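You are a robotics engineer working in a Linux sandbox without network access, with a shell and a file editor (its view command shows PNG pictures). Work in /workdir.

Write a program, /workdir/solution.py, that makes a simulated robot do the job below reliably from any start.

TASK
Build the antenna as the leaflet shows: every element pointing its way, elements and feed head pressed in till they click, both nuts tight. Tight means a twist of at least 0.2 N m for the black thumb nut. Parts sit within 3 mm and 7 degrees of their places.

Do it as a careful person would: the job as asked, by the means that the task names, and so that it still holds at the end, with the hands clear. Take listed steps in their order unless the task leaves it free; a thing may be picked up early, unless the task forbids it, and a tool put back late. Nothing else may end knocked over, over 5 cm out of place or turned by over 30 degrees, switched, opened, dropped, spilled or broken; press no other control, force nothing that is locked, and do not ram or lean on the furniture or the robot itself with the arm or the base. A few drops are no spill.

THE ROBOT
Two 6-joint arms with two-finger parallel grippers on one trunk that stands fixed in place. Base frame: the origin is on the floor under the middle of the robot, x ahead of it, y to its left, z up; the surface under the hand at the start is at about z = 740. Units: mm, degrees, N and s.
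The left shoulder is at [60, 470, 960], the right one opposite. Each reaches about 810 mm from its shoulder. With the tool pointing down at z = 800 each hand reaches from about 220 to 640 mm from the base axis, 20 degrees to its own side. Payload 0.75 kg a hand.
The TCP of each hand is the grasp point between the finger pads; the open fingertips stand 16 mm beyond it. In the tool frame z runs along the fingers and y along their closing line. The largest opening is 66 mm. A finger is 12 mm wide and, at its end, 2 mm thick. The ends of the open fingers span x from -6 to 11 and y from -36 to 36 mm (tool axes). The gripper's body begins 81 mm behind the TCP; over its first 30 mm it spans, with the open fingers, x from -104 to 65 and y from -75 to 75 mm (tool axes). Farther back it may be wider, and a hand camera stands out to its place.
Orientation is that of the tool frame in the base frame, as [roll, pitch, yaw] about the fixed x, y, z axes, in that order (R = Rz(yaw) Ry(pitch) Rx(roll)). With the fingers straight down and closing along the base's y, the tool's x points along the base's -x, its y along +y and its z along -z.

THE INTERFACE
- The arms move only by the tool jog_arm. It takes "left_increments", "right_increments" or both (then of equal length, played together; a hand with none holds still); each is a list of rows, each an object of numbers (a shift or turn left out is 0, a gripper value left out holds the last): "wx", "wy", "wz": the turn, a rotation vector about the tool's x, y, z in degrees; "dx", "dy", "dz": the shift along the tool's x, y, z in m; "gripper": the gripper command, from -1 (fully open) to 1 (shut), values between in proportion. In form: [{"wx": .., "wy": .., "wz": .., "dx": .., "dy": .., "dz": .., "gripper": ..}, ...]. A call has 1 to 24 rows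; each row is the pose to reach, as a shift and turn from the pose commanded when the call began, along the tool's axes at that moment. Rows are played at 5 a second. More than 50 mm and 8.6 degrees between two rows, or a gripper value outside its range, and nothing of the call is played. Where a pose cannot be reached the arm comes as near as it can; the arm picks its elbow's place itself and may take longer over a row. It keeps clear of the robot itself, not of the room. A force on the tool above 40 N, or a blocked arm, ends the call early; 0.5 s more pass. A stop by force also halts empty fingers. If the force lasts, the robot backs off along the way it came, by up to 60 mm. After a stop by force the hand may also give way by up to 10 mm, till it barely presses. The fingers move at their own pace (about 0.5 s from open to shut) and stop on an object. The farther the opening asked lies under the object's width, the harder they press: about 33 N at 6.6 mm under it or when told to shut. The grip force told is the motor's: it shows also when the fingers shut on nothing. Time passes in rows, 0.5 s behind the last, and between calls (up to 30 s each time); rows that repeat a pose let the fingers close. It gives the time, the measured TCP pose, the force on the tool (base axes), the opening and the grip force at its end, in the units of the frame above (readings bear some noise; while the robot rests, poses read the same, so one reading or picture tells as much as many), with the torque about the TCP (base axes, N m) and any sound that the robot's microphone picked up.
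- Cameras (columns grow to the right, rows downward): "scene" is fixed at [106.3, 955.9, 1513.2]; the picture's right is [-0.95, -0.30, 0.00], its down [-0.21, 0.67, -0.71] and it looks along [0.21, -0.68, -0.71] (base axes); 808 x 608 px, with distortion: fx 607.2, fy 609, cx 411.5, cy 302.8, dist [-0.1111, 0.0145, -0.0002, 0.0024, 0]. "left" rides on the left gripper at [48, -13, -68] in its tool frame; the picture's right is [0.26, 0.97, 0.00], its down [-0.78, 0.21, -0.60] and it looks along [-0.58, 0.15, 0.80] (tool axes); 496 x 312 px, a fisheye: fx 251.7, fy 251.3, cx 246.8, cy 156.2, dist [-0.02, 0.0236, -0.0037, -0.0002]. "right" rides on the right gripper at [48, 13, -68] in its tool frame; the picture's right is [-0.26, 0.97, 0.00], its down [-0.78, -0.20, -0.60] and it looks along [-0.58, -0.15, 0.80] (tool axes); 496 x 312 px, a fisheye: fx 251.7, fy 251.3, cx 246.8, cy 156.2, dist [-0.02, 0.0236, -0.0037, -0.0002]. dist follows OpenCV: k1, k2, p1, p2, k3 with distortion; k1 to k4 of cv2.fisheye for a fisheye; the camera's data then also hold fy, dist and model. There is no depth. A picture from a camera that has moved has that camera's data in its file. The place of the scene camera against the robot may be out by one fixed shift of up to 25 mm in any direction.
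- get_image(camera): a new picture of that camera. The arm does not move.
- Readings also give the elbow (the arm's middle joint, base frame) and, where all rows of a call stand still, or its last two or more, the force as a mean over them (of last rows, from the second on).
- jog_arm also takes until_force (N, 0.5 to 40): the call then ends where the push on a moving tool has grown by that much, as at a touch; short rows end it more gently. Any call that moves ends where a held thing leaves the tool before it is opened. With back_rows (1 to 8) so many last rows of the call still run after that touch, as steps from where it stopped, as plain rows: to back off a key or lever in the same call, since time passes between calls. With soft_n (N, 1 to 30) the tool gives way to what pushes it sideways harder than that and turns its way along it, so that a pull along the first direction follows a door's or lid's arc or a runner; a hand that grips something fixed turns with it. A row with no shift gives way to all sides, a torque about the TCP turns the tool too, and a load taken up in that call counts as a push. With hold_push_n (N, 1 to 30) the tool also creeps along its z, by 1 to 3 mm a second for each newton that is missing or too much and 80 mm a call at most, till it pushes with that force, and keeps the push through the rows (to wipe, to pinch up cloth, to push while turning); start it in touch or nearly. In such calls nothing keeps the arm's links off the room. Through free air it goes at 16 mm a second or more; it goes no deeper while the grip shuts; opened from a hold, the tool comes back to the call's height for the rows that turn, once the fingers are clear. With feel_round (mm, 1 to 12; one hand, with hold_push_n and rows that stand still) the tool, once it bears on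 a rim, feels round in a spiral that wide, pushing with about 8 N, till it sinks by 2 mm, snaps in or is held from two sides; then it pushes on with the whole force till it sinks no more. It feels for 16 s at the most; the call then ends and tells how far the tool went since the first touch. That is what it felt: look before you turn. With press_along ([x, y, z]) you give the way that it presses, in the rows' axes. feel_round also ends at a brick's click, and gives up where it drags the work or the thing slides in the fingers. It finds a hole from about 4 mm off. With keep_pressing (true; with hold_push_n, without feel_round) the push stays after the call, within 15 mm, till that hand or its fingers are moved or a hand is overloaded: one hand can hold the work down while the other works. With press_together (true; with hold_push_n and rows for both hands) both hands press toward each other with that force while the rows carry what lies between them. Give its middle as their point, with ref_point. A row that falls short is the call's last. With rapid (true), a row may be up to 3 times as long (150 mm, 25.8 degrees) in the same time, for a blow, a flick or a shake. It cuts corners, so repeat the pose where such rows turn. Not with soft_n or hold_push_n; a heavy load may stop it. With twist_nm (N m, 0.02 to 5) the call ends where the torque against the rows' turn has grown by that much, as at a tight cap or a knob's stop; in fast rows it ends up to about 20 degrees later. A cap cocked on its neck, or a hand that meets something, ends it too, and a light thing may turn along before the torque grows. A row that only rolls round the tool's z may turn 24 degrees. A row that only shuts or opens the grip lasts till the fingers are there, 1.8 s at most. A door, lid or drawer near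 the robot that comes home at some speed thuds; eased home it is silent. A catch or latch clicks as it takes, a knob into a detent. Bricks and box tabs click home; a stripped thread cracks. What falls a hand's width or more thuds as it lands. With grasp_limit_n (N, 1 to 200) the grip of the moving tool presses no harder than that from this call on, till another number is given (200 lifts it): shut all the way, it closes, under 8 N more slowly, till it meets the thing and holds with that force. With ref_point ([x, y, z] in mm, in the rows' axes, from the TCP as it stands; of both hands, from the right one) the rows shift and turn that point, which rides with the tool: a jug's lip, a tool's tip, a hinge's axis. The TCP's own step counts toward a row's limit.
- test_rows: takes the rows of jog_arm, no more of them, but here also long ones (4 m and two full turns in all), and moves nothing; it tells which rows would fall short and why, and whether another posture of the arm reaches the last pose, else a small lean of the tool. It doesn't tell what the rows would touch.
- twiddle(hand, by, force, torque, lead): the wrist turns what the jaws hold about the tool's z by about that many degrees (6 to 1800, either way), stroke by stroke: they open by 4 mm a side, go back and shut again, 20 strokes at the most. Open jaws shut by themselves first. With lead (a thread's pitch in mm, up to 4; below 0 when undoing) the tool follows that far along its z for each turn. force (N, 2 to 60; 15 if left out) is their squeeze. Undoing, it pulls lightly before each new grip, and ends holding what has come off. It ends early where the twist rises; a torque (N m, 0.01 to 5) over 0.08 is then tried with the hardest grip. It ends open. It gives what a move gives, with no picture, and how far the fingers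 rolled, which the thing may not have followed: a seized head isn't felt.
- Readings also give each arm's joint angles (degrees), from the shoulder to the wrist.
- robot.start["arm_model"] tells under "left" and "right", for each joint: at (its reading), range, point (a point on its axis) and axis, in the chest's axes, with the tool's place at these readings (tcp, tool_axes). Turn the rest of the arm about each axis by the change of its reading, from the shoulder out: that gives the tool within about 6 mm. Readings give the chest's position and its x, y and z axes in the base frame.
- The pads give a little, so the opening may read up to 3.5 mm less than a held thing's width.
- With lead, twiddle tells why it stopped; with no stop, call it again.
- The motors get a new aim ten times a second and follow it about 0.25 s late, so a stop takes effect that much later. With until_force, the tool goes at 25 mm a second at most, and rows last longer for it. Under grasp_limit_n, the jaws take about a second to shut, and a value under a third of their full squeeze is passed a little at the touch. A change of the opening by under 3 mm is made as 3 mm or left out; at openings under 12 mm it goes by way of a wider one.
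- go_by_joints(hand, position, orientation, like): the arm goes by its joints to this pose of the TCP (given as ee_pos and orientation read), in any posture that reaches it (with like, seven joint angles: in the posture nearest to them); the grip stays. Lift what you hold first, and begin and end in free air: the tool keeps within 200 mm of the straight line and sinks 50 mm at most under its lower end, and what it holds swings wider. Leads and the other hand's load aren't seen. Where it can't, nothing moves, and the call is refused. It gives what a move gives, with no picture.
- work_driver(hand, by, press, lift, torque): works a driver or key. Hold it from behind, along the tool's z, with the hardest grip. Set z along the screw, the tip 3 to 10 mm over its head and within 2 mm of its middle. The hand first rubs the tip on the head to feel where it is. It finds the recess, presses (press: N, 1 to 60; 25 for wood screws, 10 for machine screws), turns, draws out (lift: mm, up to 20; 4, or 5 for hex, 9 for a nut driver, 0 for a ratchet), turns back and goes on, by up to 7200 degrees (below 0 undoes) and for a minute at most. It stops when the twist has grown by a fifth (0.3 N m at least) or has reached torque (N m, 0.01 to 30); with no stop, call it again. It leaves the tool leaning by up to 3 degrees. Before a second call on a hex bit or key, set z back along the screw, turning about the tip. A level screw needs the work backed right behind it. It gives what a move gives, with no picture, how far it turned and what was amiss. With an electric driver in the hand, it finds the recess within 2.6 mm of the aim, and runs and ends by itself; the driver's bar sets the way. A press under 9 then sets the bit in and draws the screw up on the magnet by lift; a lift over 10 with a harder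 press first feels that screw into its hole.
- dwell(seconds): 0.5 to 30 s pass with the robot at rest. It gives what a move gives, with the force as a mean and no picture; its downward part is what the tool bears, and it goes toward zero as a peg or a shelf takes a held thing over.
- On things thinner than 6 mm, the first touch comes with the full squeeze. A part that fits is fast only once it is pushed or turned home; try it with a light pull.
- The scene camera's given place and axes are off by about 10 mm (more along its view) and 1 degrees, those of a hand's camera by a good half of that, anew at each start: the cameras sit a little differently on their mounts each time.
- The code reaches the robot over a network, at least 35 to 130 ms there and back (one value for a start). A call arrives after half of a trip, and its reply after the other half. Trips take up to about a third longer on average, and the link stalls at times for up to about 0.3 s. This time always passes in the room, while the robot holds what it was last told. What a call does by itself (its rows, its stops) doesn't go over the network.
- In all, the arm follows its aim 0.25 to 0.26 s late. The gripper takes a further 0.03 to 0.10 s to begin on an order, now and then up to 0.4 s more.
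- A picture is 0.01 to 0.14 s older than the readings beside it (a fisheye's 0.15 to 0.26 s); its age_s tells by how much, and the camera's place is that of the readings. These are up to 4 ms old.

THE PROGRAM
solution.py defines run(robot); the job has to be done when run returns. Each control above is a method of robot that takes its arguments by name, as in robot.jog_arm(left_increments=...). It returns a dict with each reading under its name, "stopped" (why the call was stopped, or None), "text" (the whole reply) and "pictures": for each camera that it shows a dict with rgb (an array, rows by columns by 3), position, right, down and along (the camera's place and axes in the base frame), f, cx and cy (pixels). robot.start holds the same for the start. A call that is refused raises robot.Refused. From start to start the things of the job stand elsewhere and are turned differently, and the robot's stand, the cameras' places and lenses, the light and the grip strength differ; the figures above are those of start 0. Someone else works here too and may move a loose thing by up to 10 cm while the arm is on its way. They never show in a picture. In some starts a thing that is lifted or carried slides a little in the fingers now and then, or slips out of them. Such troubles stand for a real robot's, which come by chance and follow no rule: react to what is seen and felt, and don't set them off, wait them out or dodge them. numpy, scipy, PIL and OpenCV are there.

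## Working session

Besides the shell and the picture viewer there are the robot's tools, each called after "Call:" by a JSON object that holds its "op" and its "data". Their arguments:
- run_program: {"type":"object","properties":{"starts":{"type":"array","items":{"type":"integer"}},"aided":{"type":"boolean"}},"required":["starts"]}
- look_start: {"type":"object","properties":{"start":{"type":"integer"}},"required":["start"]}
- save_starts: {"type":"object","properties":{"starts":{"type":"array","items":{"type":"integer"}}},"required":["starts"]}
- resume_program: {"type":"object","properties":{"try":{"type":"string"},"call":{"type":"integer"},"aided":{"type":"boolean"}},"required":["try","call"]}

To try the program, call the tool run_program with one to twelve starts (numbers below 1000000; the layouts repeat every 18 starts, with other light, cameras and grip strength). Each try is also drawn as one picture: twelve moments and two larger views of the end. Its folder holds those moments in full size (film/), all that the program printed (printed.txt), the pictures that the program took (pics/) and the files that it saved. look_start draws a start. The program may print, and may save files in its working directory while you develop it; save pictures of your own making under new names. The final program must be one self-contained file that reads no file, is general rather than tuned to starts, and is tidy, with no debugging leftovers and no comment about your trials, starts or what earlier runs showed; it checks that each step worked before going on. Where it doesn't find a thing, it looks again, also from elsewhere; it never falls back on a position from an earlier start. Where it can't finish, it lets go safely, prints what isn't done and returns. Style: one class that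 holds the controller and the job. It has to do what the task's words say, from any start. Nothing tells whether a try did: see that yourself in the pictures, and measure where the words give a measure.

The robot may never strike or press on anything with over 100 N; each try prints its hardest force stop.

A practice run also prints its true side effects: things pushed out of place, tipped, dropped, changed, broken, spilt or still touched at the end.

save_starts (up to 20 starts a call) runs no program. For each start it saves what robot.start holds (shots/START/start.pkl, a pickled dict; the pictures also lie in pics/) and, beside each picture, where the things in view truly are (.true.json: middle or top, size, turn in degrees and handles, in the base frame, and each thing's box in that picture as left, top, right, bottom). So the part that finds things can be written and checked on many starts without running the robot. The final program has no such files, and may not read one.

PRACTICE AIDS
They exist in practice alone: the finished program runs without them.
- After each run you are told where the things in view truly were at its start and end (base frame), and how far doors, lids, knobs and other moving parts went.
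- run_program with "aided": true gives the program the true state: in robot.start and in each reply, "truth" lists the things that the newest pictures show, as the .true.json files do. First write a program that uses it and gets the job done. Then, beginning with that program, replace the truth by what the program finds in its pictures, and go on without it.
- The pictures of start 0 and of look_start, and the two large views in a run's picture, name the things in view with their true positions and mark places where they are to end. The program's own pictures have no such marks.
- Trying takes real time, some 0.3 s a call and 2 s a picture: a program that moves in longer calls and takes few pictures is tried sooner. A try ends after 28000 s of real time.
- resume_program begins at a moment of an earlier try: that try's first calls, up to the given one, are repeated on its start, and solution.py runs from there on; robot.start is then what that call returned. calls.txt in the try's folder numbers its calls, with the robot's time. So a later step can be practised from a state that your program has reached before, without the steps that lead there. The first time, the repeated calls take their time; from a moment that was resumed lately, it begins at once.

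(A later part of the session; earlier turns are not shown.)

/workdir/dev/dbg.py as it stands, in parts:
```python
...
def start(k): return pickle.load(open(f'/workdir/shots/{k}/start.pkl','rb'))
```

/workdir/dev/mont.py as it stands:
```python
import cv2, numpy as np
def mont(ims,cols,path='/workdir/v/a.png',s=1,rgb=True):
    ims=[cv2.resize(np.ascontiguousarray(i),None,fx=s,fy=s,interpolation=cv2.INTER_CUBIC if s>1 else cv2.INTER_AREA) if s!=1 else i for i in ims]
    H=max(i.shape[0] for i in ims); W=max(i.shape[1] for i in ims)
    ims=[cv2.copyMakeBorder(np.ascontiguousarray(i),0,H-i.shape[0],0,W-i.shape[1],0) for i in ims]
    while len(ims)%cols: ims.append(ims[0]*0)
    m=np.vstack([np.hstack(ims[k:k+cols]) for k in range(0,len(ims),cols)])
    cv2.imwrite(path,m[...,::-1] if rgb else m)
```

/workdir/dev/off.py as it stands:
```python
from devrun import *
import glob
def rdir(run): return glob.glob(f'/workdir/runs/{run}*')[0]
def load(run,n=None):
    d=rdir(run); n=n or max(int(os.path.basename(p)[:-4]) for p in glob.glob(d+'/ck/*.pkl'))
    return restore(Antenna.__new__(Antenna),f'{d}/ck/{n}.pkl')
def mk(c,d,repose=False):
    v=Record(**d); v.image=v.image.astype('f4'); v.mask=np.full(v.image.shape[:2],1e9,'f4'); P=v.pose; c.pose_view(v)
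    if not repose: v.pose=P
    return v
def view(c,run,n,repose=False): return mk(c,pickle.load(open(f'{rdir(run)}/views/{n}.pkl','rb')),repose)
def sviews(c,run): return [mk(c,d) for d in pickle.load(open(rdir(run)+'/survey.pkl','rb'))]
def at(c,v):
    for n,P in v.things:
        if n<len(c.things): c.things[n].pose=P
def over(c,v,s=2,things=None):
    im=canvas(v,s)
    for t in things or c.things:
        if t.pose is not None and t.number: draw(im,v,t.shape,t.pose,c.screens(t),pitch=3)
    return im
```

Call:
{"op": "run_program", "data": {"starts": [183,184,185,186,187,189,190,191,192,193,194,242]}}

```text
start 183: the program ran to its end; ended at 2685 s after 1330 calls; force stops 1, the hardest at 40 N; side effects: none; picture: runs/066_start183/film.png
truly, at the start (base frame, mm): upper boom middle [296.0, 211.0, 750.0], turned 90.0 degrees; red antenna element middle [511.0, 422.0, 747.0], turned -18.0 degrees; red antenna element middle [585.0, -113.0, 747.0], turned -13.0 degrees; orange antenna element middle [388.0, 221.0, 751.0], turned 108.0 degrees; orange antenna element middle [318.0, -284.0, 747.0], turned -78.0 degrees; yellow antenna element middle [575.0, 238.0, 747.0], turned -55.0 degrees; yellow antenna element middle [547.0, 29.0, 747.0], turned 156.0 degrees; green antenna element middle [282.0, 645.0, 747.0], turned 171.0 degrees; green antenna element middle [637.0, -243.0, 747.0], turned 168.0 degrees; blue antenna element middle [567.0, 576.0, 747.0], turned -100.0 degrees; blue antenna element middle [269.0, -24.0, 753.0], turned 103.0 degrees; purple antenna element middle [333.0, 468.0, 761.0], turned -119.0 degrees; purple antenna element middle [336.0, -151.0, 748.0], turned -163.0 degrees; brass spacer middle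 [327.0, 229.0, 750.0], turned -158.0 degrees; white spacer middle [643.0, 504.0, 750.0], turned 16.0 degrees; black thumb nut middle [227.0, 32.0, 748.0], turned -136.0 degrees
truly, at the end (base frame, mm): upper boom middle [450.0, 190.0, 840.0], turned -90.0 degrees; red antenna element middle [521.0, 325.0, 812.0], turned -90.0 degrees; red antenna element middle [380.0, 325.0, 852.0], turned 90.0 degrees; orange antenna element middle [392.0, 268.0, 812.0], turned 90.0 degrees; orange antenna element middle [508.0, 268.0, 852.0], turned -90.0 degrees; yellow antenna element middle [498.0, 217.0, 812.0], turned -90.0 degrees; yellow antenna element middle [403.0, 217.0, 852.0], turned 90.0 degrees; green antenna element middle [411.0, 171.0, 812.0], turned 90.0 degrees; green antenna element middle [489.0, 171.0, 852.0], turned -90.0 degrees; blue antenna element middle [419.0, 129.0, 852.0], turned 90.0 degrees; blue antenna element middle [481.0, 128.0, 812.0], turned -91.0 degrees; purple antenna element middle [476.0, 90.0, 852.0], turned -89.0 degrees; purple antenna element middle [425.0, 89.0, 812.0], turned 89.0 degrees; brass spacer middle [450.0, 364.0, 820.0], turned 3.0 degrees; white spacer middle [450.0, 52.0, 820.0], turned -58.0 degrees; black thumb nut middle [450.0, 364.0, 858.0], turned 135.0 degrees
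the left arm cannot reach that far
The antenna is built.

start 184: the program ran to its end; ended at 2560 s after 1255 calls; force stops 0; side effects: none; picture: runs/066_start184/film.png
truly, at the start (base frame, mm): upper boom middle [249.0, 164.0, 758.0], turned -88.0 degrees; red antenna element middle [432.0, 412.0, 747.0], turned -177.0 degrees; red antenna element middle [468.0, -253.0, 747.0], turned 164.0 degrees; orange antenna element middle [653.0, 560.0, 747.0], turned -106.0 degrees; orange antenna element middle [569.0, -106.0, 747.0], turned -24.0 degrees; yellow antenna element middle [589.0, 279.0, 747.0], turned 49.0 degrees; yellow antenna element middle [513.0, -175.0, 761.0], turned -90.0 degrees; green antenna element middle [551.0, 510.0, 747.0], turned -70.0 degrees; green antenna element middle [577.0, 80.0, 747.0], turned 50.0 degrees; blue antenna element middle [334.0, 548.0, 747.0], turned -67.0 degrees; blue antenna element middle [393.0, -5.0, 747.0], turned 72.0 degrees; purple antenna element middle [413.0, 659.0, 748.0], turned -153.0 degrees; purple antenna element middle [327.0, -178.0, 748.0], turned 76.0 degrees; brass spacer middle [200.0, 458.0, 750.0], turned -90.0 degrees; white spacer middle [351.0, 219.0, 750.0], turned 168.0 degrees; black thumb nut middle [296.0, -23.0, 748.0], turned -79.0 degrees
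truly, at the end (base frame, mm): upper boom middle [450.0, 190.0, 840.0], turned -90.0 degrees; red antenna element middle [521.0, 325.0, 812.0], turned -90.0 degrees; red antenna element middle [380.0, 325.0, 852.0], turned 90.0 degrees; orange antenna element middle [392.0, 268.0, 812.0], turned 90.0 degrees; orange antenna element middle [508.0, 268.0, 852.0], turned -90.0 degrees; yellow antenna element middle [497.0, 217.0, 812.0], turned -89.0 degrees; yellow antenna element middle [403.0, 217.0, 852.0], turned 90.0 degrees; green antenna element middle [489.0, 171.0, 852.0], turned -90.0 degrees; green antenna element middle [411.0, 171.0, 812.0], turned 90.0 degrees; blue antenna element middle [419.0, 129.0, 852.0], turned 90.0 degrees; blue antenna element middle [482.0, 129.0, 812.0], turned -90.0 degrees; purple antenna element middle [424.0, 89.0, 812.0], turned 90.0 degrees; purple antenna element middle [476.0, 89.0, 852.0], turned -90.0 degrees; brass spacer middle [450.0, 364.0, 820.0], turned -180.0 degrees; white spacer middle [450.0, 52.0, 820.0], turned -28.0 degrees; black thumb nut middle [450.0, 364.0, 858.0], turned 52.0 degrees
The antenna is built.

start 185: the program ran to its end; ended at 2976 s after 1557 calls; force stops 0; side effects: none; picture: runs/066_start185/film.png
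truly, at the start (base frame, mm): upper boom middle [230.0, 169.0, 758.0], turned -84.0 degrees; red antenna element middle [601.0, 573.0, 747.0], turned 120.0 degrees; red antenna element middle [570.0, -71.0, 747.0], turned 21.0 degrees; orange antenna element middle [570.0, 448.0, 747.0], turned -4.0 degrees; orange antenna element middle [367.0, -75.0, 761.0], turned 90.0 degrees; yellow antenna element middle [559.0, 366.0, 747.0], turned -160.0 degrees; yellow antenna element middle [452.0, -1.0, 747.0], turned 160.0 degrees; green antenna element middle [325.0, 499.0, 747.0], turned -84.0 degrees; green antenna element middle [497.0, -275.0, 747.0], turned -71.0 degrees; blue antenna element middle [366.0, 184.0, 747.0], turned 17.0 degrees; blue antenna element middle [393.0, -296.0, 747.0], turned -122.0 degrees; purple antenna element middle [320.0, 373.0, 748.0], turned -4.0 degrees; purple antenna element middle [644.0, -202.0, 748.0], turned -13.0 degrees; brass spacer middle [377.0, 536.0, 750.0], turned 89.0 degrees; white spacer middle [291.0, 247.0, 750.0], turned -79.0 degrees; black thumb nut middle [202.0, -134.0, 748.0], turned -94.0 degrees
truly, at the end (base frame, mm): upper boom middle [450.0, 190.0, 840.0], turned -90.0 degrees; red antenna element middle [521.0, 325.0, 812.0], turned -90.0 degrees; red antenna element middle [379.0, 326.0, 852.0], turned 90.0 degrees; orange antenna element middle [508.0, 268.0, 852.0], turned -90.0 degrees; orange antenna element middle [392.0, 269.0, 812.0], turned 89.0 degrees; yellow antenna element middle [402.0, 218.0, 852.0], turned 90.0 degrees; yellow antenna element middle [498.0, 217.0, 812.0], turned -90.0 degrees; green antenna element middle [411.0, 171.0, 812.0], turned 90.0 degrees; green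 antenna element middle [489.0, 171.0, 852.0], turned -90.0 degrees; blue antenna element middle [481.0, 129.0, 812.0], turned -90.0 degrees; blue antenna element middle [418.0, 129.0, 852.0], turned 90.0 degrees; purple antenna element middle [424.0, 89.0, 812.0], turned 90.0 degrees; purple antenna element middle [475.0, 90.0, 852.0], turned -90.0 degrees; white spacer middle [450.0, 52.0, 820.0], turned 11.0 degrees; black thumb nut middle [450.0, 52.0, 858.0], turned 12.0 degrees; feed head middle [450.0, 13.0, 855.0], turned 179.0 degrees
the black nut cannot be brought to its place
the black nut is not to be found
there is no black nut at hand
the right arm was stopped: stopped in row 6 (right hand): the held thing left the tool; the commanded pose is now the measured one
the blue element slipped out of the right hand
the right arm was stopped: stopped in row 7 (right hand): the held thing left the tool; the commanded pose is now the measured one
the blue element slipped out of the right hand
The antenna is built.

start 186: the program ran to its end; ended at 2900 s after 1390 calls; force stops 1, the hardest at 40 N; side effects: none; picture: runs/066_start186/film.png
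truly, at the start (base frame, mm): upper boom middle [239.0, 223.0, 758.0], turned -86.0 degrees; red antenna element middle [363.0, 594.0, 747.0], turned 86.0 degrees; red antenna element middle [622.0, -69.0, 760.0], turned -90.0 degrees; orange antenna element middle [397.0, 205.0, 747.0], turned 92.0 degrees; orange antenna element middle [581.0, 185.0, 747.0], turned -59.0 degrees; yellow antenna element middle [562.0, 372.0, 747.0], turned 40.0 degrees; yellow antenna element middle [341.0, -144.0, 751.0], turned -78.0 degrees; green antenna element middle [335.0, 233.0, 747.0], turned -111.0 degrees; green antenna element middle [407.0, 81.0, 752.0], turned 133.0 degrees; blue antenna element middle [593.0, 492.0, 747.0], turned -95.0 degrees; blue antenna element middle [482.0, 101.0, 752.0], turned 0.0 degrees; purple antenna element middle [276.0, 620.0, 748.0], turned 97.0 degrees; purple antenna element middle [590.0, 30.0, 748.0], turned -113.0 degrees; brass spacer middle [324.0, 381.0, 750.0], turned 89.0 degrees; white spacer middle [306.0, 446.0, 750.0], turned 37.0 degrees; black thumb nut middle [423.0, -97.0, 748.0], turned -23.0 degrees
truly, at the end (base frame, mm): upper boom middle [450.0, 190.0, 840.0], turned -90.0 degrees; red antenna element middle [520.0, 325.0, 812.0], turned -90.0 degrees; red antenna element middle [380.0, 326.0, 852.0], turned 89.0 degrees; orange antenna element middle [392.0, 268.0, 812.0], turned 90.0 degrees; orange antenna element middle [508.0, 268.0, 852.0], turned -90.0 degrees; yellow antenna element middle [498.0, 217.0, 812.0], turned -90.0 degrees; yellow antenna element middle [402.0, 218.0, 852.0], turned 90.0 degrees; green antenna element middle [489.0, 171.0, 852.0], turned -91.0 degrees; green antenna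 element middle [411.0, 171.0, 812.0], turned 90.0 degrees; blue antenna element middle [418.0, 129.0, 852.0], turned 90.0 degrees; blue antenna element middle [482.0, 129.0, 812.0], turned -90.0 degrees; purple antenna element middle [475.0, 90.0, 852.0], turned -90.0 degrees; purple antenna element middle [425.0, 89.0, 812.0], turned 90.0 degrees; brass spacer middle [450.0, 364.0, 820.0], turned 91.0 degrees; black thumb nut middle [450.0, 364.0, 858.0], turned 122.0 degrees; black thumb nut middle [450.0, 52.0, 858.0], turned -62.0 degrees
The antenna is built.

start 187: the program ran to its end; ended at 2345 s after 1236 calls; force stops 1, the hardest at 42 N; side effects: none; picture: runs/066_start187/film.png
truly, at the start (base frame, mm): upper boom middle [230.0, 69.0, 758.0], turned -90.0 degrees; red antenna element middle [536.0, 475.0, 760.0], turned -90.0 degrees; red antenna element middle [520.0, -77.0, 747.0], turned -177.0 degrees; orange antenna element middle [336.0, 251.0, 747.0], turned -48.0 degrees; orange antenna element middle [573.0, 129.0, 747.0], turned 99.0 degrees; yellow antenna element middle [513.0, 425.0, 761.0], turned -90.0 degrees; yellow antenna element middle [356.0, -107.0, 747.0], turned -180.0 degrees; green antenna element middle [546.0, 287.0, 747.0], turned 93.0 degrees; green antenna element middle [478.0, -250.0, 762.0], turned -88.0 degrees; blue antenna element middle [462.0, 564.0, 747.0], turned -14.0 degrees; blue antenna element middle [557.0, -200.0, 747.0], turned -175.0 degrees; purple antenna element middle [362.0, 553.0, 748.0], turned 53.0 degrees; purple antenna element middle [576.0, -141.0, 748.0], turned 3.0 degrees; brass spacer middle [230.0, 415.0, 750.0], turned -76.0 degrees; white spacer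 middle [327.0, 414.0, 758.0], turned 115.0 degrees; black thumb nut middle [370.0, 68.0, 748.0], turned -106.0 degrees
truly, at the end (base frame, mm): upper boom middle [450.0, 90.0, 840.0], turned -90.0 degrees; red antenna element middle [380.0, 225.0, 852.0], turned 90.0 degrees; red antenna element middle [521.0, 225.0, 812.0], turned -90.0 degrees; orange antenna element middle [392.0, 167.0, 812.0], turned 91.0 degrees; orange antenna element middle [508.0, 169.0, 852.0], turned -90.0 degrees; yellow antenna element middle [497.0, 117.0, 812.0], turned -89.0 degrees; yellow antenna element middle [403.0, 117.0, 852.0], turned 90.0 degrees; green antenna element middle [411.0, 71.0, 812.0], turned 90.0 degrees; green antenna element middle [489.0, 72.0, 852.0], turned -90.0 degrees; blue antenna element middle [482.0, 29.0, 812.0], turned -90.0 degrees; blue antenna element middle [419.0, 29.0, 852.0], turned 90.0 degrees; purple antenna element middle [424.0, -11.0, 812.0], turned 90.0 degrees; purple antenna element middle [476.0, -11.0, 852.0], turned -90.0 degrees; white spacer middle [450.0, -48.0, 820.0], turned 144.0 degrees; black thumb nut middle [450.0, -48.0, 858.0], turned -10.0 degrees; feed head middle [450.0, -86.0, 856.0], turned -90.0 degrees
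the blue element did not go into its hole
The antenna is built.

start 189: the program ran to its end; ended at 2481 s after 1268 calls; force stops 0; side effects: none; picture: runs/066_start189/film.png
truly, at the start (base frame, mm): upper boom middle [264.0, 294.0, 758.0], turned -92.0 degrees; red antenna element middle [586.0, 722.0, 747.0], turned 48.0 degrees; red antenna element middle [559.0, 15.0, 760.0], turned -91.0 degrees; orange antenna element middle [421.0, 796.0, 747.0], turned -166.0 degrees; orange antenna element middle [390.0, 18.0, 761.0], turned 89.0 degrees; yellow antenna element middle [364.0, 474.0, 747.0], turned -153.0 degrees; yellow antenna element middle [565.0, -103.0, 747.0], turned 86.0 degrees; green antenna element middle [541.0, 478.0, 747.0], turned 141.0 degrees; green antenna element middle [542.0, 103.0, 747.0], turned 141.0 degrees; blue antenna element middle [559.0, 269.0, 747.0], turned -154.0 degrees; blue antenna element middle [401.0, 258.0, 751.0], turned -142.0 degrees; purple antenna element middle [324.0, 718.0, 748.0], turned 96.0 degrees; purple antenna element middle [384.0, -118.0, 748.0], turned -78.0 degrees; brass spacer middle [314.0, 572.0, 750.0], turned 146.0 degrees; white spacer middle [361.0, 332.0, 750.0], turned 177.0 degrees; black thumb nut middle [258.0, -48.0, 756.0], turned -177.0 degrees
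truly, at the end (base frame, mm): upper boom middle [450.0, 290.0, 840.0], turned -90.0 degrees; red antenna element middle [521.0, 425.0, 812.0], turned -90.0 degrees; red antenna element middle [380.0, 425.0, 852.0], turned 90.0 degrees; orange antenna element middle [392.0, 368.0, 812.0], turned 90.0 degrees; orange antenna element middle [508.0, 368.0, 852.0], turned -90.0 degrees; yellow antenna element middle [498.0, 317.0, 812.0], turned -90.0 degrees; yellow antenna element middle [403.0, 317.0, 852.0], turned 90.0 degrees; green antenna element middle [489.0, 271.0, 852.0], turned -90.0 degrees; green antenna element middle [411.0, 271.0, 812.0], turned 89.0 degrees; blue antenna element middle [419.0, 229.0, 852.0], turned 90.0 degrees; blue antenna element middle [482.0, 229.0, 812.0], turned -90.0 degrees; purple antenna element middle [424.0, 189.0, 812.0], turned 90.0 degrees; purple antenna element middle [476.0, 189.0, 852.0], turned -90.0 degrees; brass spacer middle [450.0, 464.0, 820.0], turned 147.0 degrees; black thumb nut middle [450.0, 152.0, 858.0], turned -115.0 degrees; black thumb nut middle [450.0, 464.0, 858.0], turned 141.0 degrees
the left arm was stopped: stopped in row 6 (left hand): the held thing left the tool; the commanded pose is now the measured one
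the purple element slipped out of the left hand
the purple element has shifted in the left hand
The antenna is built.

start 190: the program ran to its end; ended at 2704 s after 1338 calls; force stops 0; side effects: none; picture: runs/066_start190/film.png
truly, at the start (base frame, mm): upper boom middle [271.0, 294.0, 756.0], turned 99.0 degrees; red antenna element middle [475.0, 816.0, 747.0], turned -171.0 degrees; red antenna element middle [570.0, 157.0, 747.0], turned 90.0 degrees; orange antenna element middle [695.0, 755.0, 747.0], turned 79.0 degrees; orange antenna element middle [613.0, 322.0, 747.0], turned 173.0 degrees; yellow antenna element middle [488.0, 559.0, 747.0], turned 7.0 degrees; yellow antenna element middle [610.0, 4.0, 747.0], turned 4.0 degrees; green antenna element middle [408.0, 432.0, 747.0], turned -54.0 degrees; green antenna element middle [402.0, -124.0, 747.0], turned -142.0 degrees; blue antenna element middle [610.0, 587.0, 747.0], turned -157.0 degrees; blue antenna element middle [291.0, -98.0, 747.0], turned -169.0 degrees; purple antenna element middle [617.0, 464.0, 748.0], turned -36.0 degrees; purple antenna element middle [406.0, 118.0, 748.0], turned 4.0 degrees; brass spacer middle [375.0, 693.0, 750.0], turned -179.0 degrees; white spacer middle [344.0, 332.0, 750.0], turned 74.0 degrees; black thumb nut middle [446.0, 317.0, 748.0], turned 15.0 degrees
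truly, at the end (base frame, mm): upper boom middle [500.0, 340.0, 840.0], turned -90.0 degrees; red antenna element middle [430.0, 474.0, 852.0], turned 91.0 degrees; red antenna element middle [571.0, 475.0, 812.0], turned -90.0 degrees; orange antenna element middle [558.0, 419.0, 852.0], turned -90.0 degrees; orange antenna element middle [442.0, 417.0, 812.0], turned 91.0 degrees; yellow antenna element middle [453.0, 367.0, 852.0], turned 90.0 degrees; yellow antenna element middle [547.0, 367.0, 812.0], turned -89.0 degrees; green antenna element middle [461.0, 321.0, 812.0], turned 89.0 degrees; green antenna element middle [539.0, 322.0, 852.0], turned -89.0 degrees; blue antenna element middle [469.0, 279.0, 852.0], turned 90.0 degrees; blue antenna element middle [532.0, 279.0, 812.0], turned -90.0 degrees; purple antenna element middle [474.0, 239.0, 812.0], turned 90.0 degrees; purple antenna element middle [526.0, 239.0, 852.0], turned -90.0 degrees; brass spacer middle [500.0, 514.0, 820.0], turned 106.0 degrees; black thumb nut middle [500.0, 202.0, 858.0], turned -91.0 degrees; black thumb nut middle [500.0, 514.0, 858.0], turned 138.0 degrees
the left arm finds no free way
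The antenna is built.

start 191: the program ran to its end; ended at 2487 s after 1265 calls; force stops 0; side effects: none; picture: runs/066_start191/film.png
truly, at the start (base frame, mm): upper boom middle [244.0, 66.0, 758.0], turned -86.0 degrees; red antenna element middle [535.0, 490.0, 760.0], turned -92.0 degrees; red antenna element middle [390.0, 116.0, 747.0], turned 75.0 degrees; orange antenna element middle [571.0, 152.0, 747.0], turned -133.0 degrees; orange antenna element middle [354.0, -259.0, 747.0], turned -83.0 degrees; yellow antenna element middle [332.0, 203.0, 747.0], turned 52.0 degrees; yellow antenna element middle [516.0, -14.0, 751.0], turned -51.0 degrees; green antenna element middle [424.0, 590.0, 747.0], turned 9.0 degrees; green antenna element middle [645.0, -140.0, 747.0], turned 160.0 degrees; blue antenna element middle [579.0, 324.0, 747.0], turned 115.0 degrees; blue antenna element middle [230.0, -208.0, 752.0], turned 31.0 degrees; purple antenna element middle [482.0, 311.0, 748.0], turned 175.0 degrees; purple antenna element middle [547.0, -237.0, 748.0], turned -24.0 degrees; brass spacer middle [403.0, 295.0, 750.0], turned 31.0 degrees; white spacer middle [512.0, 583.0, 750.0], turned 3.0 degrees; black thumb nut middle [551.0, -331.0, 748.0], turned 16.0 degrees
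truly, at the end (base frame, mm): upper boom middle [450.0, 90.0, 840.0], turned -90.0 degrees; red antenna element middle [379.0, 224.0, 852.0], turned 91.0 degrees; orange antenna element middle [392.0, 167.0, 812.0], turned 91.0 degrees; orange antenna element middle [508.0, 168.0, 852.0], turned -90.0 degrees; yellow antenna element middle [497.0, 116.0, 812.0], turned -91.0 degrees; green antenna element middle [489.0, 71.0, 852.0], turned -90.0 degrees; green antenna element middle [411.0, 71.0, 812.0], turned 90.0 degrees; blue antenna element middle [481.0, 29.0, 812.0], turned -90.0 degrees; purple antenna element middle [425.0, -11.0, 812.0], turned 90.0 degrees; purple antenna element middle [475.0, -11.0, 852.0], turned -91.0 degrees; brass spacer middle [450.0, 264.0, 820.0], turned -27.0 degrees; white spacer middle [450.0, -48.0, 820.0], turned 2.0 degrees; black thumb nut middle [450.0, -48.0, 858.0], turned -88.0 degrees; feed head middle [450.0, -87.0, 855.0], turned -1.0 degrees; spacer board middle [255.0, 400.0, 750.0], turned -90.0 degrees; element holder middle [442.0, 443.0, 751.0], turned -92.0 degrees
The antenna is built.

start 192: the program ran to its end; ended at 2707 s after 1431 calls; force stops 0; side effects: none; picture: runs/066_start192/film.png
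truly, at the start (base frame, mm): upper boom middle [252.0, 279.0, 758.0], turned -90.0 degrees; red antenna element middle [558.0, 624.0, 747.0], turned 41.0 degrees; red antenna element middle [427.0, 275.0, 750.0], turned -67.0 degrees; orange antenna element middle [455.0, 791.0, 747.0], turned 60.0 degrees; orange antenna element middle [490.0, 86.0, 761.0], turned 92.0 degrees; yellow antenna element middle [407.0, 521.0, 747.0], turned -178.0 degrees; yellow antenna element middle [407.0, 178.0, 752.0], turned 122.0 degrees; green antenna element middle [541.0, 366.0, 747.0], turned -12.0 degrees; green antenna element middle [289.0, -130.0, 747.0], turned 71.0 degrees; blue antenna element middle [546.0, 469.0, 747.0], turned -34.0 degrees; blue antenna element middle [577.0, 178.0, 747.0], turned -95.0 degrees; purple antenna element middle [334.0, 630.0, 748.0], turned -61.0 degrees; purple antenna element middle [330.0, 6.0, 748.0], turned 68.0 degrees; brass spacer middle [288.0, 713.0, 750.0], turned 58.0 degrees; white spacer middle [211.0, 415.0, 750.0], turned 100.0 degrees; black thumb nut middle [656.0, -87.0, 748.0], turned -142.0 degrees
truly, at the end (base frame, mm): upper boom middle [450.0, 290.0, 840.0], turned -90.0 degrees; red antenna element middle [520.0, 425.0, 812.0], turned -90.0 degrees; red antenna element middle [380.0, 425.0, 852.0], turned 90.0 degrees; orange antenna element middle [508.0, 368.0, 852.0], turned -90.0 degrees; orange antenna element middle [392.0, 368.0, 812.0], turned 90.0 degrees; yellow antenna element middle [403.0, 317.0, 852.0], turned 90.0 degrees; yellow antenna element middle [498.0, 317.0, 812.0], turned -90.0 degrees; green antenna element middle [411.0, 271.0, 812.0], turned 90.0 degrees; green antenna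 element middle [489.0, 271.0, 852.0], turned -89.0 degrees; blue antenna element middle [419.0, 229.0, 852.0], turned 90.0 degrees; blue antenna element middle [482.0, 229.0, 812.0], turned -90.0 degrees; purple antenna element middle [425.0, 189.0, 812.0], turned 90.0 degrees; purple antenna element middle [476.0, 188.0, 852.0], turned -90.0 degrees; brass spacer middle [450.0, 464.0, 820.0], turned -18.0 degrees; white spacer middle [450.0, 152.0, 820.0], turned -5.0 degrees; black thumb nut middle [450.0, 464.0, 858.0], turned 90.0 degrees
the purple element did not go into its hole
the left arm finds no free way
the left arm was stopped: stopped in row 22 (left hand): the held thing left the tool; the commanded pose is now the measured one
the red element slipped out of the left hand
The antenna is built.

start 193: the program ran to its end; ended at 2674 s after 1389 calls; force stops 1, the hardest at 40 N; side effects: none; picture: runs/066_start193/film.png
truly, at the start (base frame, mm): upper boom middle [319.0, 347.0, 758.0], turned -91.0 degrees; red antenna element middle [544.0, 471.0, 747.0], turned -68.0 degrees; red antenna element middle [623.0, 73.0, 760.0], turned -102.0 degrees; orange antenna element middle [596.0, 644.0, 747.0], turned 82.0 degrees; orange antenna element middle [624.0, -89.0, 747.0], turned 175.0 degrees; yellow antenna element middle [414.0, 420.0, 747.0], turned -109.0 degrees; yellow antenna element middle [579.0, -20.0, 761.0], turned -102.0 degrees; green antenna element middle [283.0, 778.0, 747.0], turned 105.0 degrees; green antenna element middle [600.0, 211.0, 747.0], turned 160.0 degrees; blue antenna element middle [402.0, 543.0, 747.0], turned 33.0 degrees; blue antenna element middle [575.0, 319.0, 747.0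], turned 86.0 degrees; purple antenna element middle [378.0, 776.0, 748.0], turned -37.0 degrees; purple antenna element middle [567.0, 157.0, 748.0], turned 178.0 degrees; brass spacer middle [400.0, 630.0, 750.0], turned 104.0 degrees; white spacer middle [244.0, 356.0, 750.0], turned -178.0 degrees; black thumb nut middle [339.0, 96.0, 749.0], turned -150.0 degrees
truly, at the end (base frame, mm): upper boom middle [500.0, 340.0, 840.0], turned -90.0 degrees; red antenna element middle [571.0, 475.0, 812.0], turned -90.0 degrees; red antenna element middle [429.0, 475.0, 852.0], turned 90.0 degrees; orange antenna element middle [442.0, 418.0, 812.0], turned 90.0 degrees; orange antenna element middle [558.0, 419.0, 852.0], turned -89.0 degrees; yellow antenna element middle [548.0, 367.0, 812.0], turned -90.0 degrees; yellow antenna element middle [452.0, 368.0, 852.0], turned 90.0 degrees; green antenna element middle [539.0, 321.0, 852.0], turned -90.0 degrees; green antenna element middle [461.0, 321.0, 812.0], turned 90.0 degrees; blue antenna element middle [468.0, 279.0, 852.0], turned 91.0 degrees; blue antenna element middle [532.0, 279.0, 812.0], turned -90.0 degrees; purple antenna element middle [525.0, 239.0, 852.0], turned -90.0 degrees; purple antenna element middle [474.0, 239.0, 812.0], turned 90.0 degrees; brass spacer middle [500.0, 514.0, 820.0], turned 64.0 degrees; black thumb nut middle [500.0, 202.0, 858.0], turned 91.0 degrees; black thumb nut middle [500.0, 514.0, 858.0], turned 134.0 degrees
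the white spacer did not show in the left hand
The antenna is built.

start 194: the program ran to its end; ended at 2606 s after 1312 calls; force stops 0; side effects: none; picture: runs/066_start194/film.png
truly, at the start (base frame, mm): upper boom middle [228.0, 311.0, 758.0], turned -90.0 degrees; red antenna element middle [552.0, 791.0, 747.0], turned 124.0 degrees; red antenna element middle [536.0, 25.0, 760.0], turned -90.0 degrees; orange antenna element middle [584.0, 561.0, 747.0], turned -58.0 degrees; orange antenna element middle [338.0, -182.0, 747.0], turned -168.0 degrees; yellow antenna element middle [436.0, 774.0, 747.0], turned 64.0 degrees; yellow antenna element middle [682.0, -77.0, 747.0], turned 39.0 degrees; green antenna element middle [576.0, 452.0, 747.0], turned 173.0 degrees; green antenna element middle [571.0, 119.0, 747.0], turned 68.0 degrees; blue antenna element middle [403.0, 384.0, 747.0], turned 83.0 degrees; blue antenna element middle [327.0, 232.0, 747.0], turned 73.0 degrees; purple antenna element middle [555.0, 363.0, 748.0], turned -156.0 degrees; purple antenna element middle [360.0, 67.0, 748.0], turned -96.0 degrees; brass spacer middle [349.0, 303.0, 750.0], turned -48.0 degrees; white spacer middle [296.0, 409.0, 750.0], turned -94.0 degrees; black thumb nut middle [588.0, -116.0, 748.0], turned -86.0 degrees
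truly, at the end (base frame, mm): upper boom middle [450.0, 290.0, 840.0], turned -90.0 degrees; red antenna element middle [521.0, 425.0, 812.0], turned -90.0 degrees; red antenna element middle [380.0, 425.0, 852.0], turned 90.0 degrees; orange antenna element middle [508.0, 368.0, 852.0], turned -90.0 degrees; orange antenna element middle [392.0, 368.0, 812.0], turned 90.0 degrees; yellow antenna element middle [403.0, 317.0, 852.0], turned 90.0 degrees; yellow antenna element middle [497.0, 317.0, 812.0], turned -90.0 degrees; green antenna element middle [489.0, 271.0, 852.0], turned -90.0 degrees; green antenna element middle [411.0, 271.0, 812.0], turned 90.0 degrees; blue antenna element middle [482.0, 229.0, 812.0], turned -90.0 degrees; blue antenna element middle [419.0, 229.0, 852.0], turned 90.0 degrees; purple antenna element middle [425.0, 189.0, 812.0], turned 90.0 degrees; purple antenna element middle [476.0, 189.0, 852.0], turned -90.0 degrees; brass spacer middle [451.0, 464.0, 820.0], turned 48.0 degrees; white spacer middle [450.0, 152.0, 820.0], turned -89.0 degrees; black thumb nut middle [450.0, 152.0, 858.0], turned -86.0 degrees
the left hand missed the purple element
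The antenna is built.

start 242: the program ran to its end; ended at 2984 s after 1550 calls; force stops 0; side effects: none; picture: runs/066_start242/film.png
truly, at the start (base frame, mm): upper boom middle [300.0, 120.0, 758.0], turned -90.0 degrees; red antenna element middle [431.0, 576.0, 747.0], turned -6.0 degrees; red antenna element middle [586.0, -125.0, 760.0], turned -90.0 degrees; orange antenna element middle [382.0, 127.0, 747.0], turned -88.0 degrees; orange antenna element middle [381.0, -311.0, 747.0], turned -95.0 degrees; yellow antenna element middle [385.0, 245.0, 747.0], turned -124.0 degrees; yellow antenna element middle [521.0, -310.0, 747.0], turned -46.0 degrees; green antenna element middle [570.0, 626.0, 747.0], turned 48.0 degrees; green antenna element middle [609.0, 144.0, 747.0], turned 46.0 degrees; blue antenna element middle [407.0, 436.0, 747.0], turned 57.0 degrees; blue antenna element middle [551.0, 19.0, 752.0], turned 44.0 degrees; purple antenna element middle [608.0, 250.0, 748.0], turned 133.0 degrees; purple antenna element middle [657.0, -263.0, 748.0], turned 52.0 degrees; brass spacer middle [344.0, 342.0, 750.0], turned -19.0 degrees; white spacer middle [446.0, 75.0, 750.0], turned 130.0 degrees; black thumb nut middle [638.0, -72.0, 748.0], turned -29.0 degrees
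truly, at the end (base frame, mm): upper boom middle [500.0, 140.0, 840.0], turned -90.0 degrees; red antenna element middle [571.0, 275.0, 812.0], turned -90.0 degrees; red antenna element middle [430.0, 275.0, 852.0], turned 90.0 degrees; orange antenna element middle [442.0, 218.0, 812.0], turned 90.0 degrees; orange antenna element middle [558.0, 218.0, 852.0], turned -90.0 degrees; yellow antenna element middle [548.0, 167.0, 812.0], turned -90.0 degrees; yellow antenna element middle [453.0, 167.0, 852.0], turned 90.0 degrees; green antenna element middle [539.0, 121.0, 852.0], turned -90.0 degrees; green antenna element middle [461.0, 121.0, 812.0], turned 90.0 degrees; blue antenna element middle [531.0, 79.0, 812.0], turned -90.0 degrees; blue antenna element middle [469.0, 79.0, 852.0], turned 90.0 degrees; purple antenna element middle [474.0, 39.0, 812.0], turned 90.0 degrees; purple antenna element middle [525.0, 39.0, 852.0], turned -90.0 degrees; white spacer middle [500.0, 2.0, 820.0], turned -142.0 degrees; black thumb nut middle [500.0, 2.0, 858.0], turned 17.0 degrees; black thumb nut middle [500.0, 314.0, 858.0], turned 39.0 degrees
The antenna is built.
```

View /workdir/runs/066_start242/film.png

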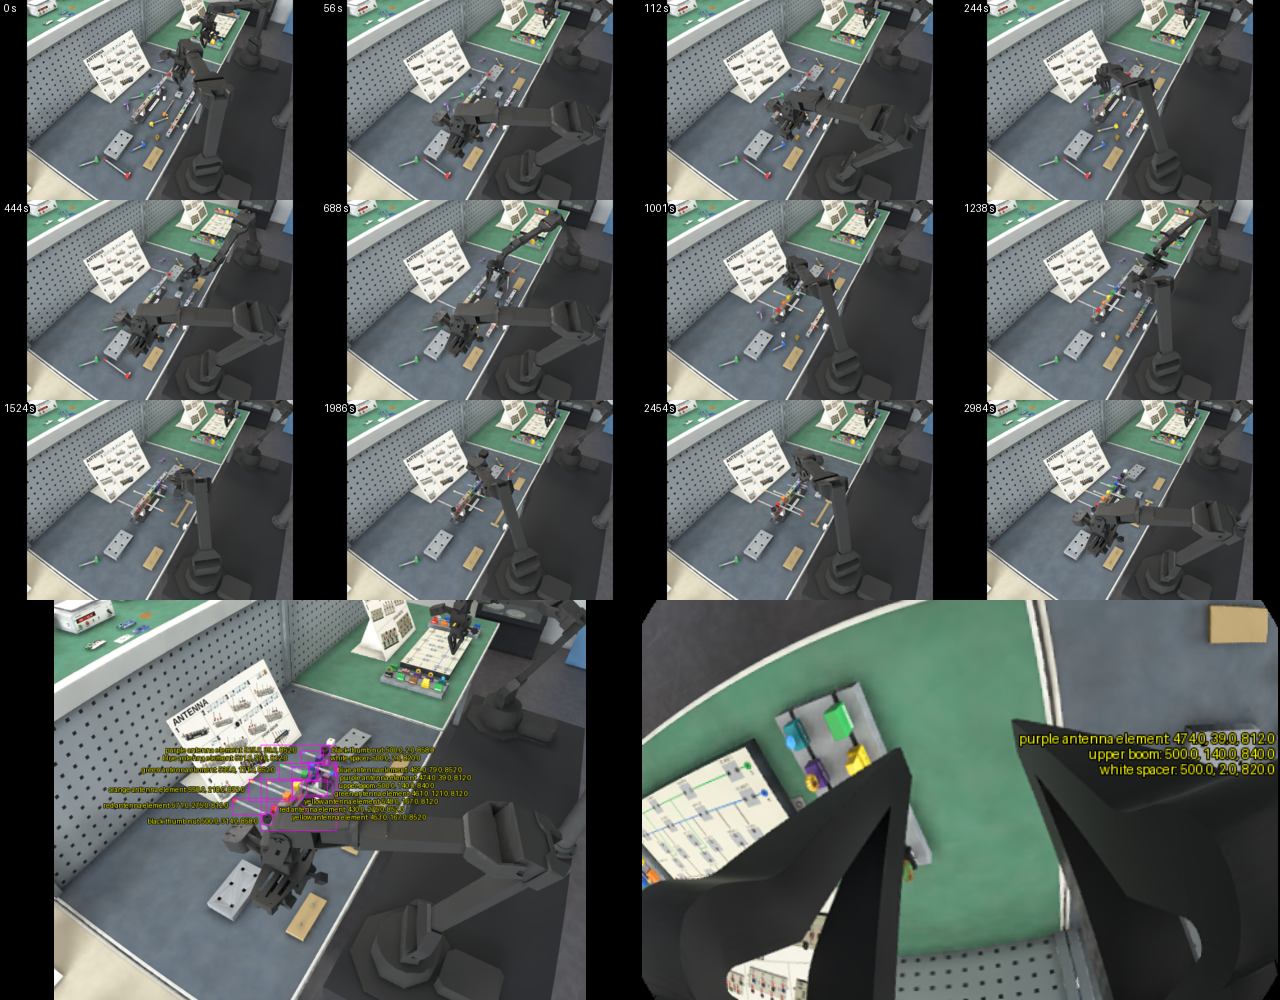

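```bash
cd /workdir; ls runs/066_start242; ls runs/066_start242/film; ls runs/066_start242/pics | tail -8; tail -32 runs/066_start242/calls.txt | cut -c1-260; cat dev/fz.py
```

```text
calls.txt
film
film.png
pics
printed.txt
solution.py
00_0s.png
01_56s.png
02_112s.png
03_244s.png
04_444s.png
05_688s.png
06_1001s.png
07_1238s.png
08_1524s.png
09_1986s.png
10_2454s.png
11_2984s.png
965_right.json
965_right.png
968_right.json
968_right.png
978_right.json
978_right.png
986_right.json
986_right.png
1519 2930.6 s jog_arm
1520 2931.6 s jog_arm
1521 2932.6 s jog_arm
1522 2933.7 s jog_arm
1523 2934.7 s jog_arm
1524 2935.7 s jog_arm
1525 2936.8 s jog_arm
1526 2937.8 s jog_arm
1527 2938.8 s jog_arm
1528 2939.8 s jog_arm
1529 2940.8 s jog_arm
1530 2941.8 s jog_arm
1531 2952.8 s jog_arm
1532 2955.1 s jog_arm
1533 2956.8 s jog_arm
1534 2957.8 s jog_arm
1535 2959.7 s jog_arm
1536 2961.3 s jog_arm
1537 2962.5 s jog_arm
1538 2963.5 s jog_arm
1539 2964.5 s jog_arm
1540 2965.5 s jog_arm
1541 2966.8 s jog_arm
1542 2969.4 s jog_arm
1543 2971.1 s jog_arm
1544 2972.3 s jog_arm
1545 2973.5 s jog_arm
1546 2975.1 s jog_arm
1547 2976.2 s dwell
1548 2976.2 s get_image
1549 2981.8 s jog_arm
1550 2984.0 s jog_arm
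from off import *
import json
from mont import mont
def pics(d):
    out=[]
    for p in sorted(glob.glob(d+'/pics/*.json'),key=lambda p:int(os.path.basename(p).split('_')[0])):
        j=json.load(open(p)); out.append((int(os.path.basename(p).split('_')[0]),p,j))
    return out
def mkv(p,j):
    j=dict(j,rgb=cv2.imread(p[:-5]+'.png')[...,::-1]); v=make_view(j); v.pose=frame(j['position'],j['along'],j['right']); return v
BOOMS={9:(450,290),10:(500,340),11:(450,90),12:(450,290),13:(500,340),14:(450,290),15:(450,90),16:(500,290),17:(500,340),0:(450,190),1:(450,290),2:(450,190),8:(500,140),5:(450,190)}
if __name__=='__main__':
    ims=[]
    for d in sorted(glob.glob('/workdir/runs/%s_*'%sys.argv[1])):
        n,p,j=pics(d)[-1]; im=cv2.imread(p[:-5]+'.png')[...,::-1]; im=np.ascontiguousarray(im[:230,130:370]); cv2.putText(im,d[-3:],(3,14),0,.5,(255,255,0),1); ims.append(im)
    mont(ims,4,s=1.5)
```

```bash
cd /workdir/dev; export OMP_NUM_THREADS=1 OPENBLAS_NUM_THREADS=1; python3 fz.py 066; for d in ../runs/066_*; do echo $d $(tail -1 $d/calls.txt) "| last pic:" $(ls $d/pics | sort -n | tail -1); done; cat ../runs/065_start177/solution.py; ls
```

```text
../runs/066_start183 1330 2684.7 s jog_arm | last pic: 1397_right.png
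../runs/066_start184 1255 2559.7 s jog_arm | last pic: 1323_left.png
../runs/066_start185 1557 2975.7 s jog_arm | last pic: 1626_left.png
../runs/066_start186 1390 2900.3 s jog_arm | last pic: 1458_left.png
../runs/066_start187 1236 2345.1 s jog_arm | last pic: 1301_right.png
../runs/066_start189 1268 2480.6 s jog_arm | last pic: 1333_left.png
../runs/066_start190 1338 2704.1 s jog_arm | last pic: 1406_left.png
../runs/066_start191 1265 2487.3 s jog_arm | last pic: 1333_right.png
../runs/066_start192 1431 2706.8 s jog_arm | last pic: 1499_right.png
../runs/066_start193 1389 2673.5 s jog_arm | last pic: 1457_left.png
../runs/066_start194 1312 2605.5 s jog_arm | last pic: 1378_left.png
../runs/066_start242 1550 2984.0 s jog_arm | last pic: 1617_right.png
import sys; sys.path.insert(0,'/workdir/dev')
from t11 import run
__pycache__
bf.py
build.py
c1.py
c2.py
collect.py
dbg.py
devrun.py
dry.py
dry2.py
e1.pkl
e1.py
e2.py
e3.py
ed.py
ex10.py
ex11.py
ex12.py
ex13.py
ex14.py
ex8.py
ex9.py
exa.py
exb.py
f1.py
f2.py
f3.py
fh.py
fo.py
fz.py
g1.py
hv.py
hv2.py
j1.py
j2.py
j3.py
k1.py
k2.py
k3.py
kdry.py
kid.py
kin.py
ld.py
ld2.py
lg.py
main.py
mont.py
ms.py
mv.py
n1.py
n2.py
n3.py
n4.py
n5.py
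n6.py
n7.py
n8.py
n9.py
nf.py
nt.sh
o2.py
off.py
ortho.py
oth.py
p1.py
plat.py
presses.py
q1.py
r1.py
r2.py
rc.py
redo.py
redo2.py
resume.txt
rig.py
rp.py
s1.py
s2.py
s3.py
s49.py
sl.py
sp.py
sp2.py
sp3.py
sp4.py
stop.txt
sub.py
sur.py
sv.py
t1.py
t10.py
t11.py
t2.py
t3.py
t4.py
t5.py
t6.py
t7.py
t8.py
t9.py
tl.py
vis0.py
vv.py
w1.py
w2.py
w3.py
why.py
x.py
y1.py
y2.py
y3.py
y4.py
y5.py
y6.py
y7.py
y8.py
zm.py
```

View /workdir/v/a.png

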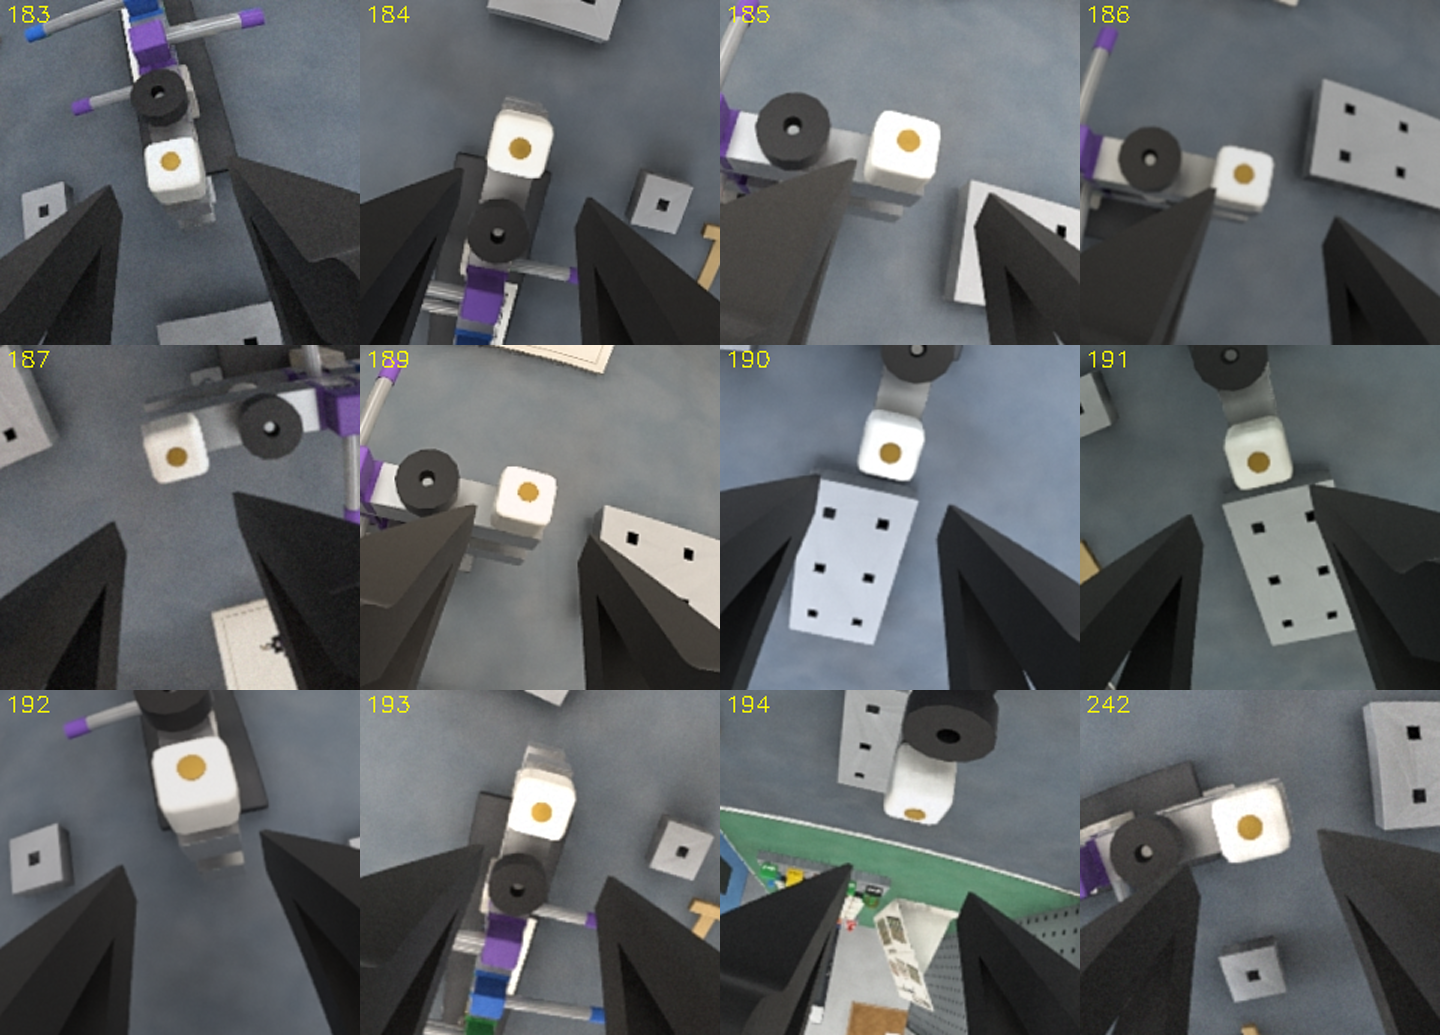

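```bash
cd /workdir; for d in runs/066_*; do echo $d $(grep get_image $d/calls.txt | tail -1); done
cat > solution.py <<'EOF'
def run(robot):
    for thing in robot.start.get('truth') or []:
        if any(word in str(thing) for word in ('feed', 'nut', 'spacer')):
            print(str(thing)[:170])
EOF
```

```text
runs/066_start183 1329 2679.4 s get_image
runs/066_start184 1253 2553.0 s get_image
runs/066_start185 1555 2967.8 s get_image
runs/066_start186 1388 2892.5 s get_image
runs/066_start187 1235 2339.6 s get_image
runs/066_start189 1266 2472.7 s get_image
runs/066_start190 1337 2699.2 s get_image
runs/066_start191 1264 2481.8 s get_image
runs/066_start192 1429 2699.7 s get_image
runs/066_start193 1388 2668.5 s get_image
runs/066_start194 1310 2599.2 s get_image
runs/066_start242 1548 2976.2 s get_image
```

Call:
{"op": "resume_program", "data": {"try": "066_start194", "call": 1310, "aided": true}}

```text
start 194: the program ran to its end; ended at 2599 s after 0 calls; force stops 0; side effects: none; picture: runs/067_start194/film.png
truly, at the start (base frame, mm): upper boom middle [228.0, 311.0, 758.0], turned -90.0 degrees; red antenna element middle [552.0, 791.0, 747.0], turned 124.0 degrees; red antenna element middle [536.0, 25.0, 760.0], turned -90.0 degrees; orange antenna element middle [584.0, 561.0, 747.0], turned -58.0 degrees; orange antenna element middle [338.0, -182.0, 747.0], turned -168.0 degrees; yellow antenna element middle [436.0, 774.0, 747.0], turned 64.0 degrees; yellow antenna element middle [682.0, -77.0, 747.0], turned 39.0 degrees; green antenna element middle [576.0, 452.0, 747.0], turned 173.0 degrees; green antenna element middle [571.0, 119.0, 747.0], turned 68.0 degrees; blue antenna element middle [403.0, 384.0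, 747.0], turned 83.0 degrees; blue antenna element middle [327.0, 232.0, 747.0], turned 73.0 degrees; purple antenna element middle [555.0, 363.0, 748.0], turned -156.0 degrees; purple antenna element middle [360.0, 67.0, 748.0], turned -96.0 degrees; brass spacer middle [349.0, 303.0, 750.0], turned -48.0 degrees; white spacer middle [296.0, 409.0, 750.0], turned -94.0 degrees; black thumb nut middle [588.0, -116.0, 748.0], turned -86.0 degrees
truly, at the end (base frame, mm): upper boom middle [450.0, 290.0, 840.0], turned -90.0 degrees; red antenna element middle [521.0, 425.0, 812.0], turned -90.0 degrees; red antenna element middle [380.0, 425.0, 852.0], turned 90.0 degrees; orange antenna element middle [508.0, 368.0, 852.0], turned -90.0 degrees; orange antenna element middle [392.0, 368.0, 812.0], turned 90.0 degrees; yellow antenna element middle [403.0, 317.0, 852.0], turned 90.0 degrees; yellow antenna element middle [497.0, 317.0, 812.0], turned -90.0 degrees; green antenna element middle [489.0, 271.0, 852.0], turned -90.0 degrees; green antenna element middle [411.0, 271.0, 812.0], turned 90.0 degrees; blue antenna element middle [482.0, 229.0, 812.0], turned -90.0 degrees; blue antenna element middle [419.0, 229.0, 852.0], turned 90.0 degrees; purple antenna element middle [425.0, 189.0, 812.0], turned 90.0 degrees; purple antenna element middle [476.0, 189.0, 852.0], turned -90.0 degrees; brass spacer middle [451.0, 464.0, 820.0], turned 48.0 degrees; white spacer middle [450.0, 152.0, 820.0], turned -89.0 degrees; black thumb nut middle [450.0, 152.0, 858.0], turned -86.0 degrees
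{'name': 'brass spacer', 'centre': [451.0, 464.0, 820.0], 'size': [20.0, 19.0, 20.0], 'yaw': 48.0, 'tilt': 0, 'foot_top_z': [810.0, 830.0]}
{'name': 'white spacer', 'centre': [450.0, 152.0, 820.0], 'size': [20.0, 19.0, 20.0], 'yaw': -89.0, 'tilt': 0, 'foot_top_z': [810.0, 830.0]}
{'name': 'black thumb nut', 'centre': [450.0, 152.0, 858.0], 'size': [26.0, 25.0, 17.0], 'yaw': -86.0, 'tilt': 0, 'foot_top_z': [850.0, 867.0]}
```

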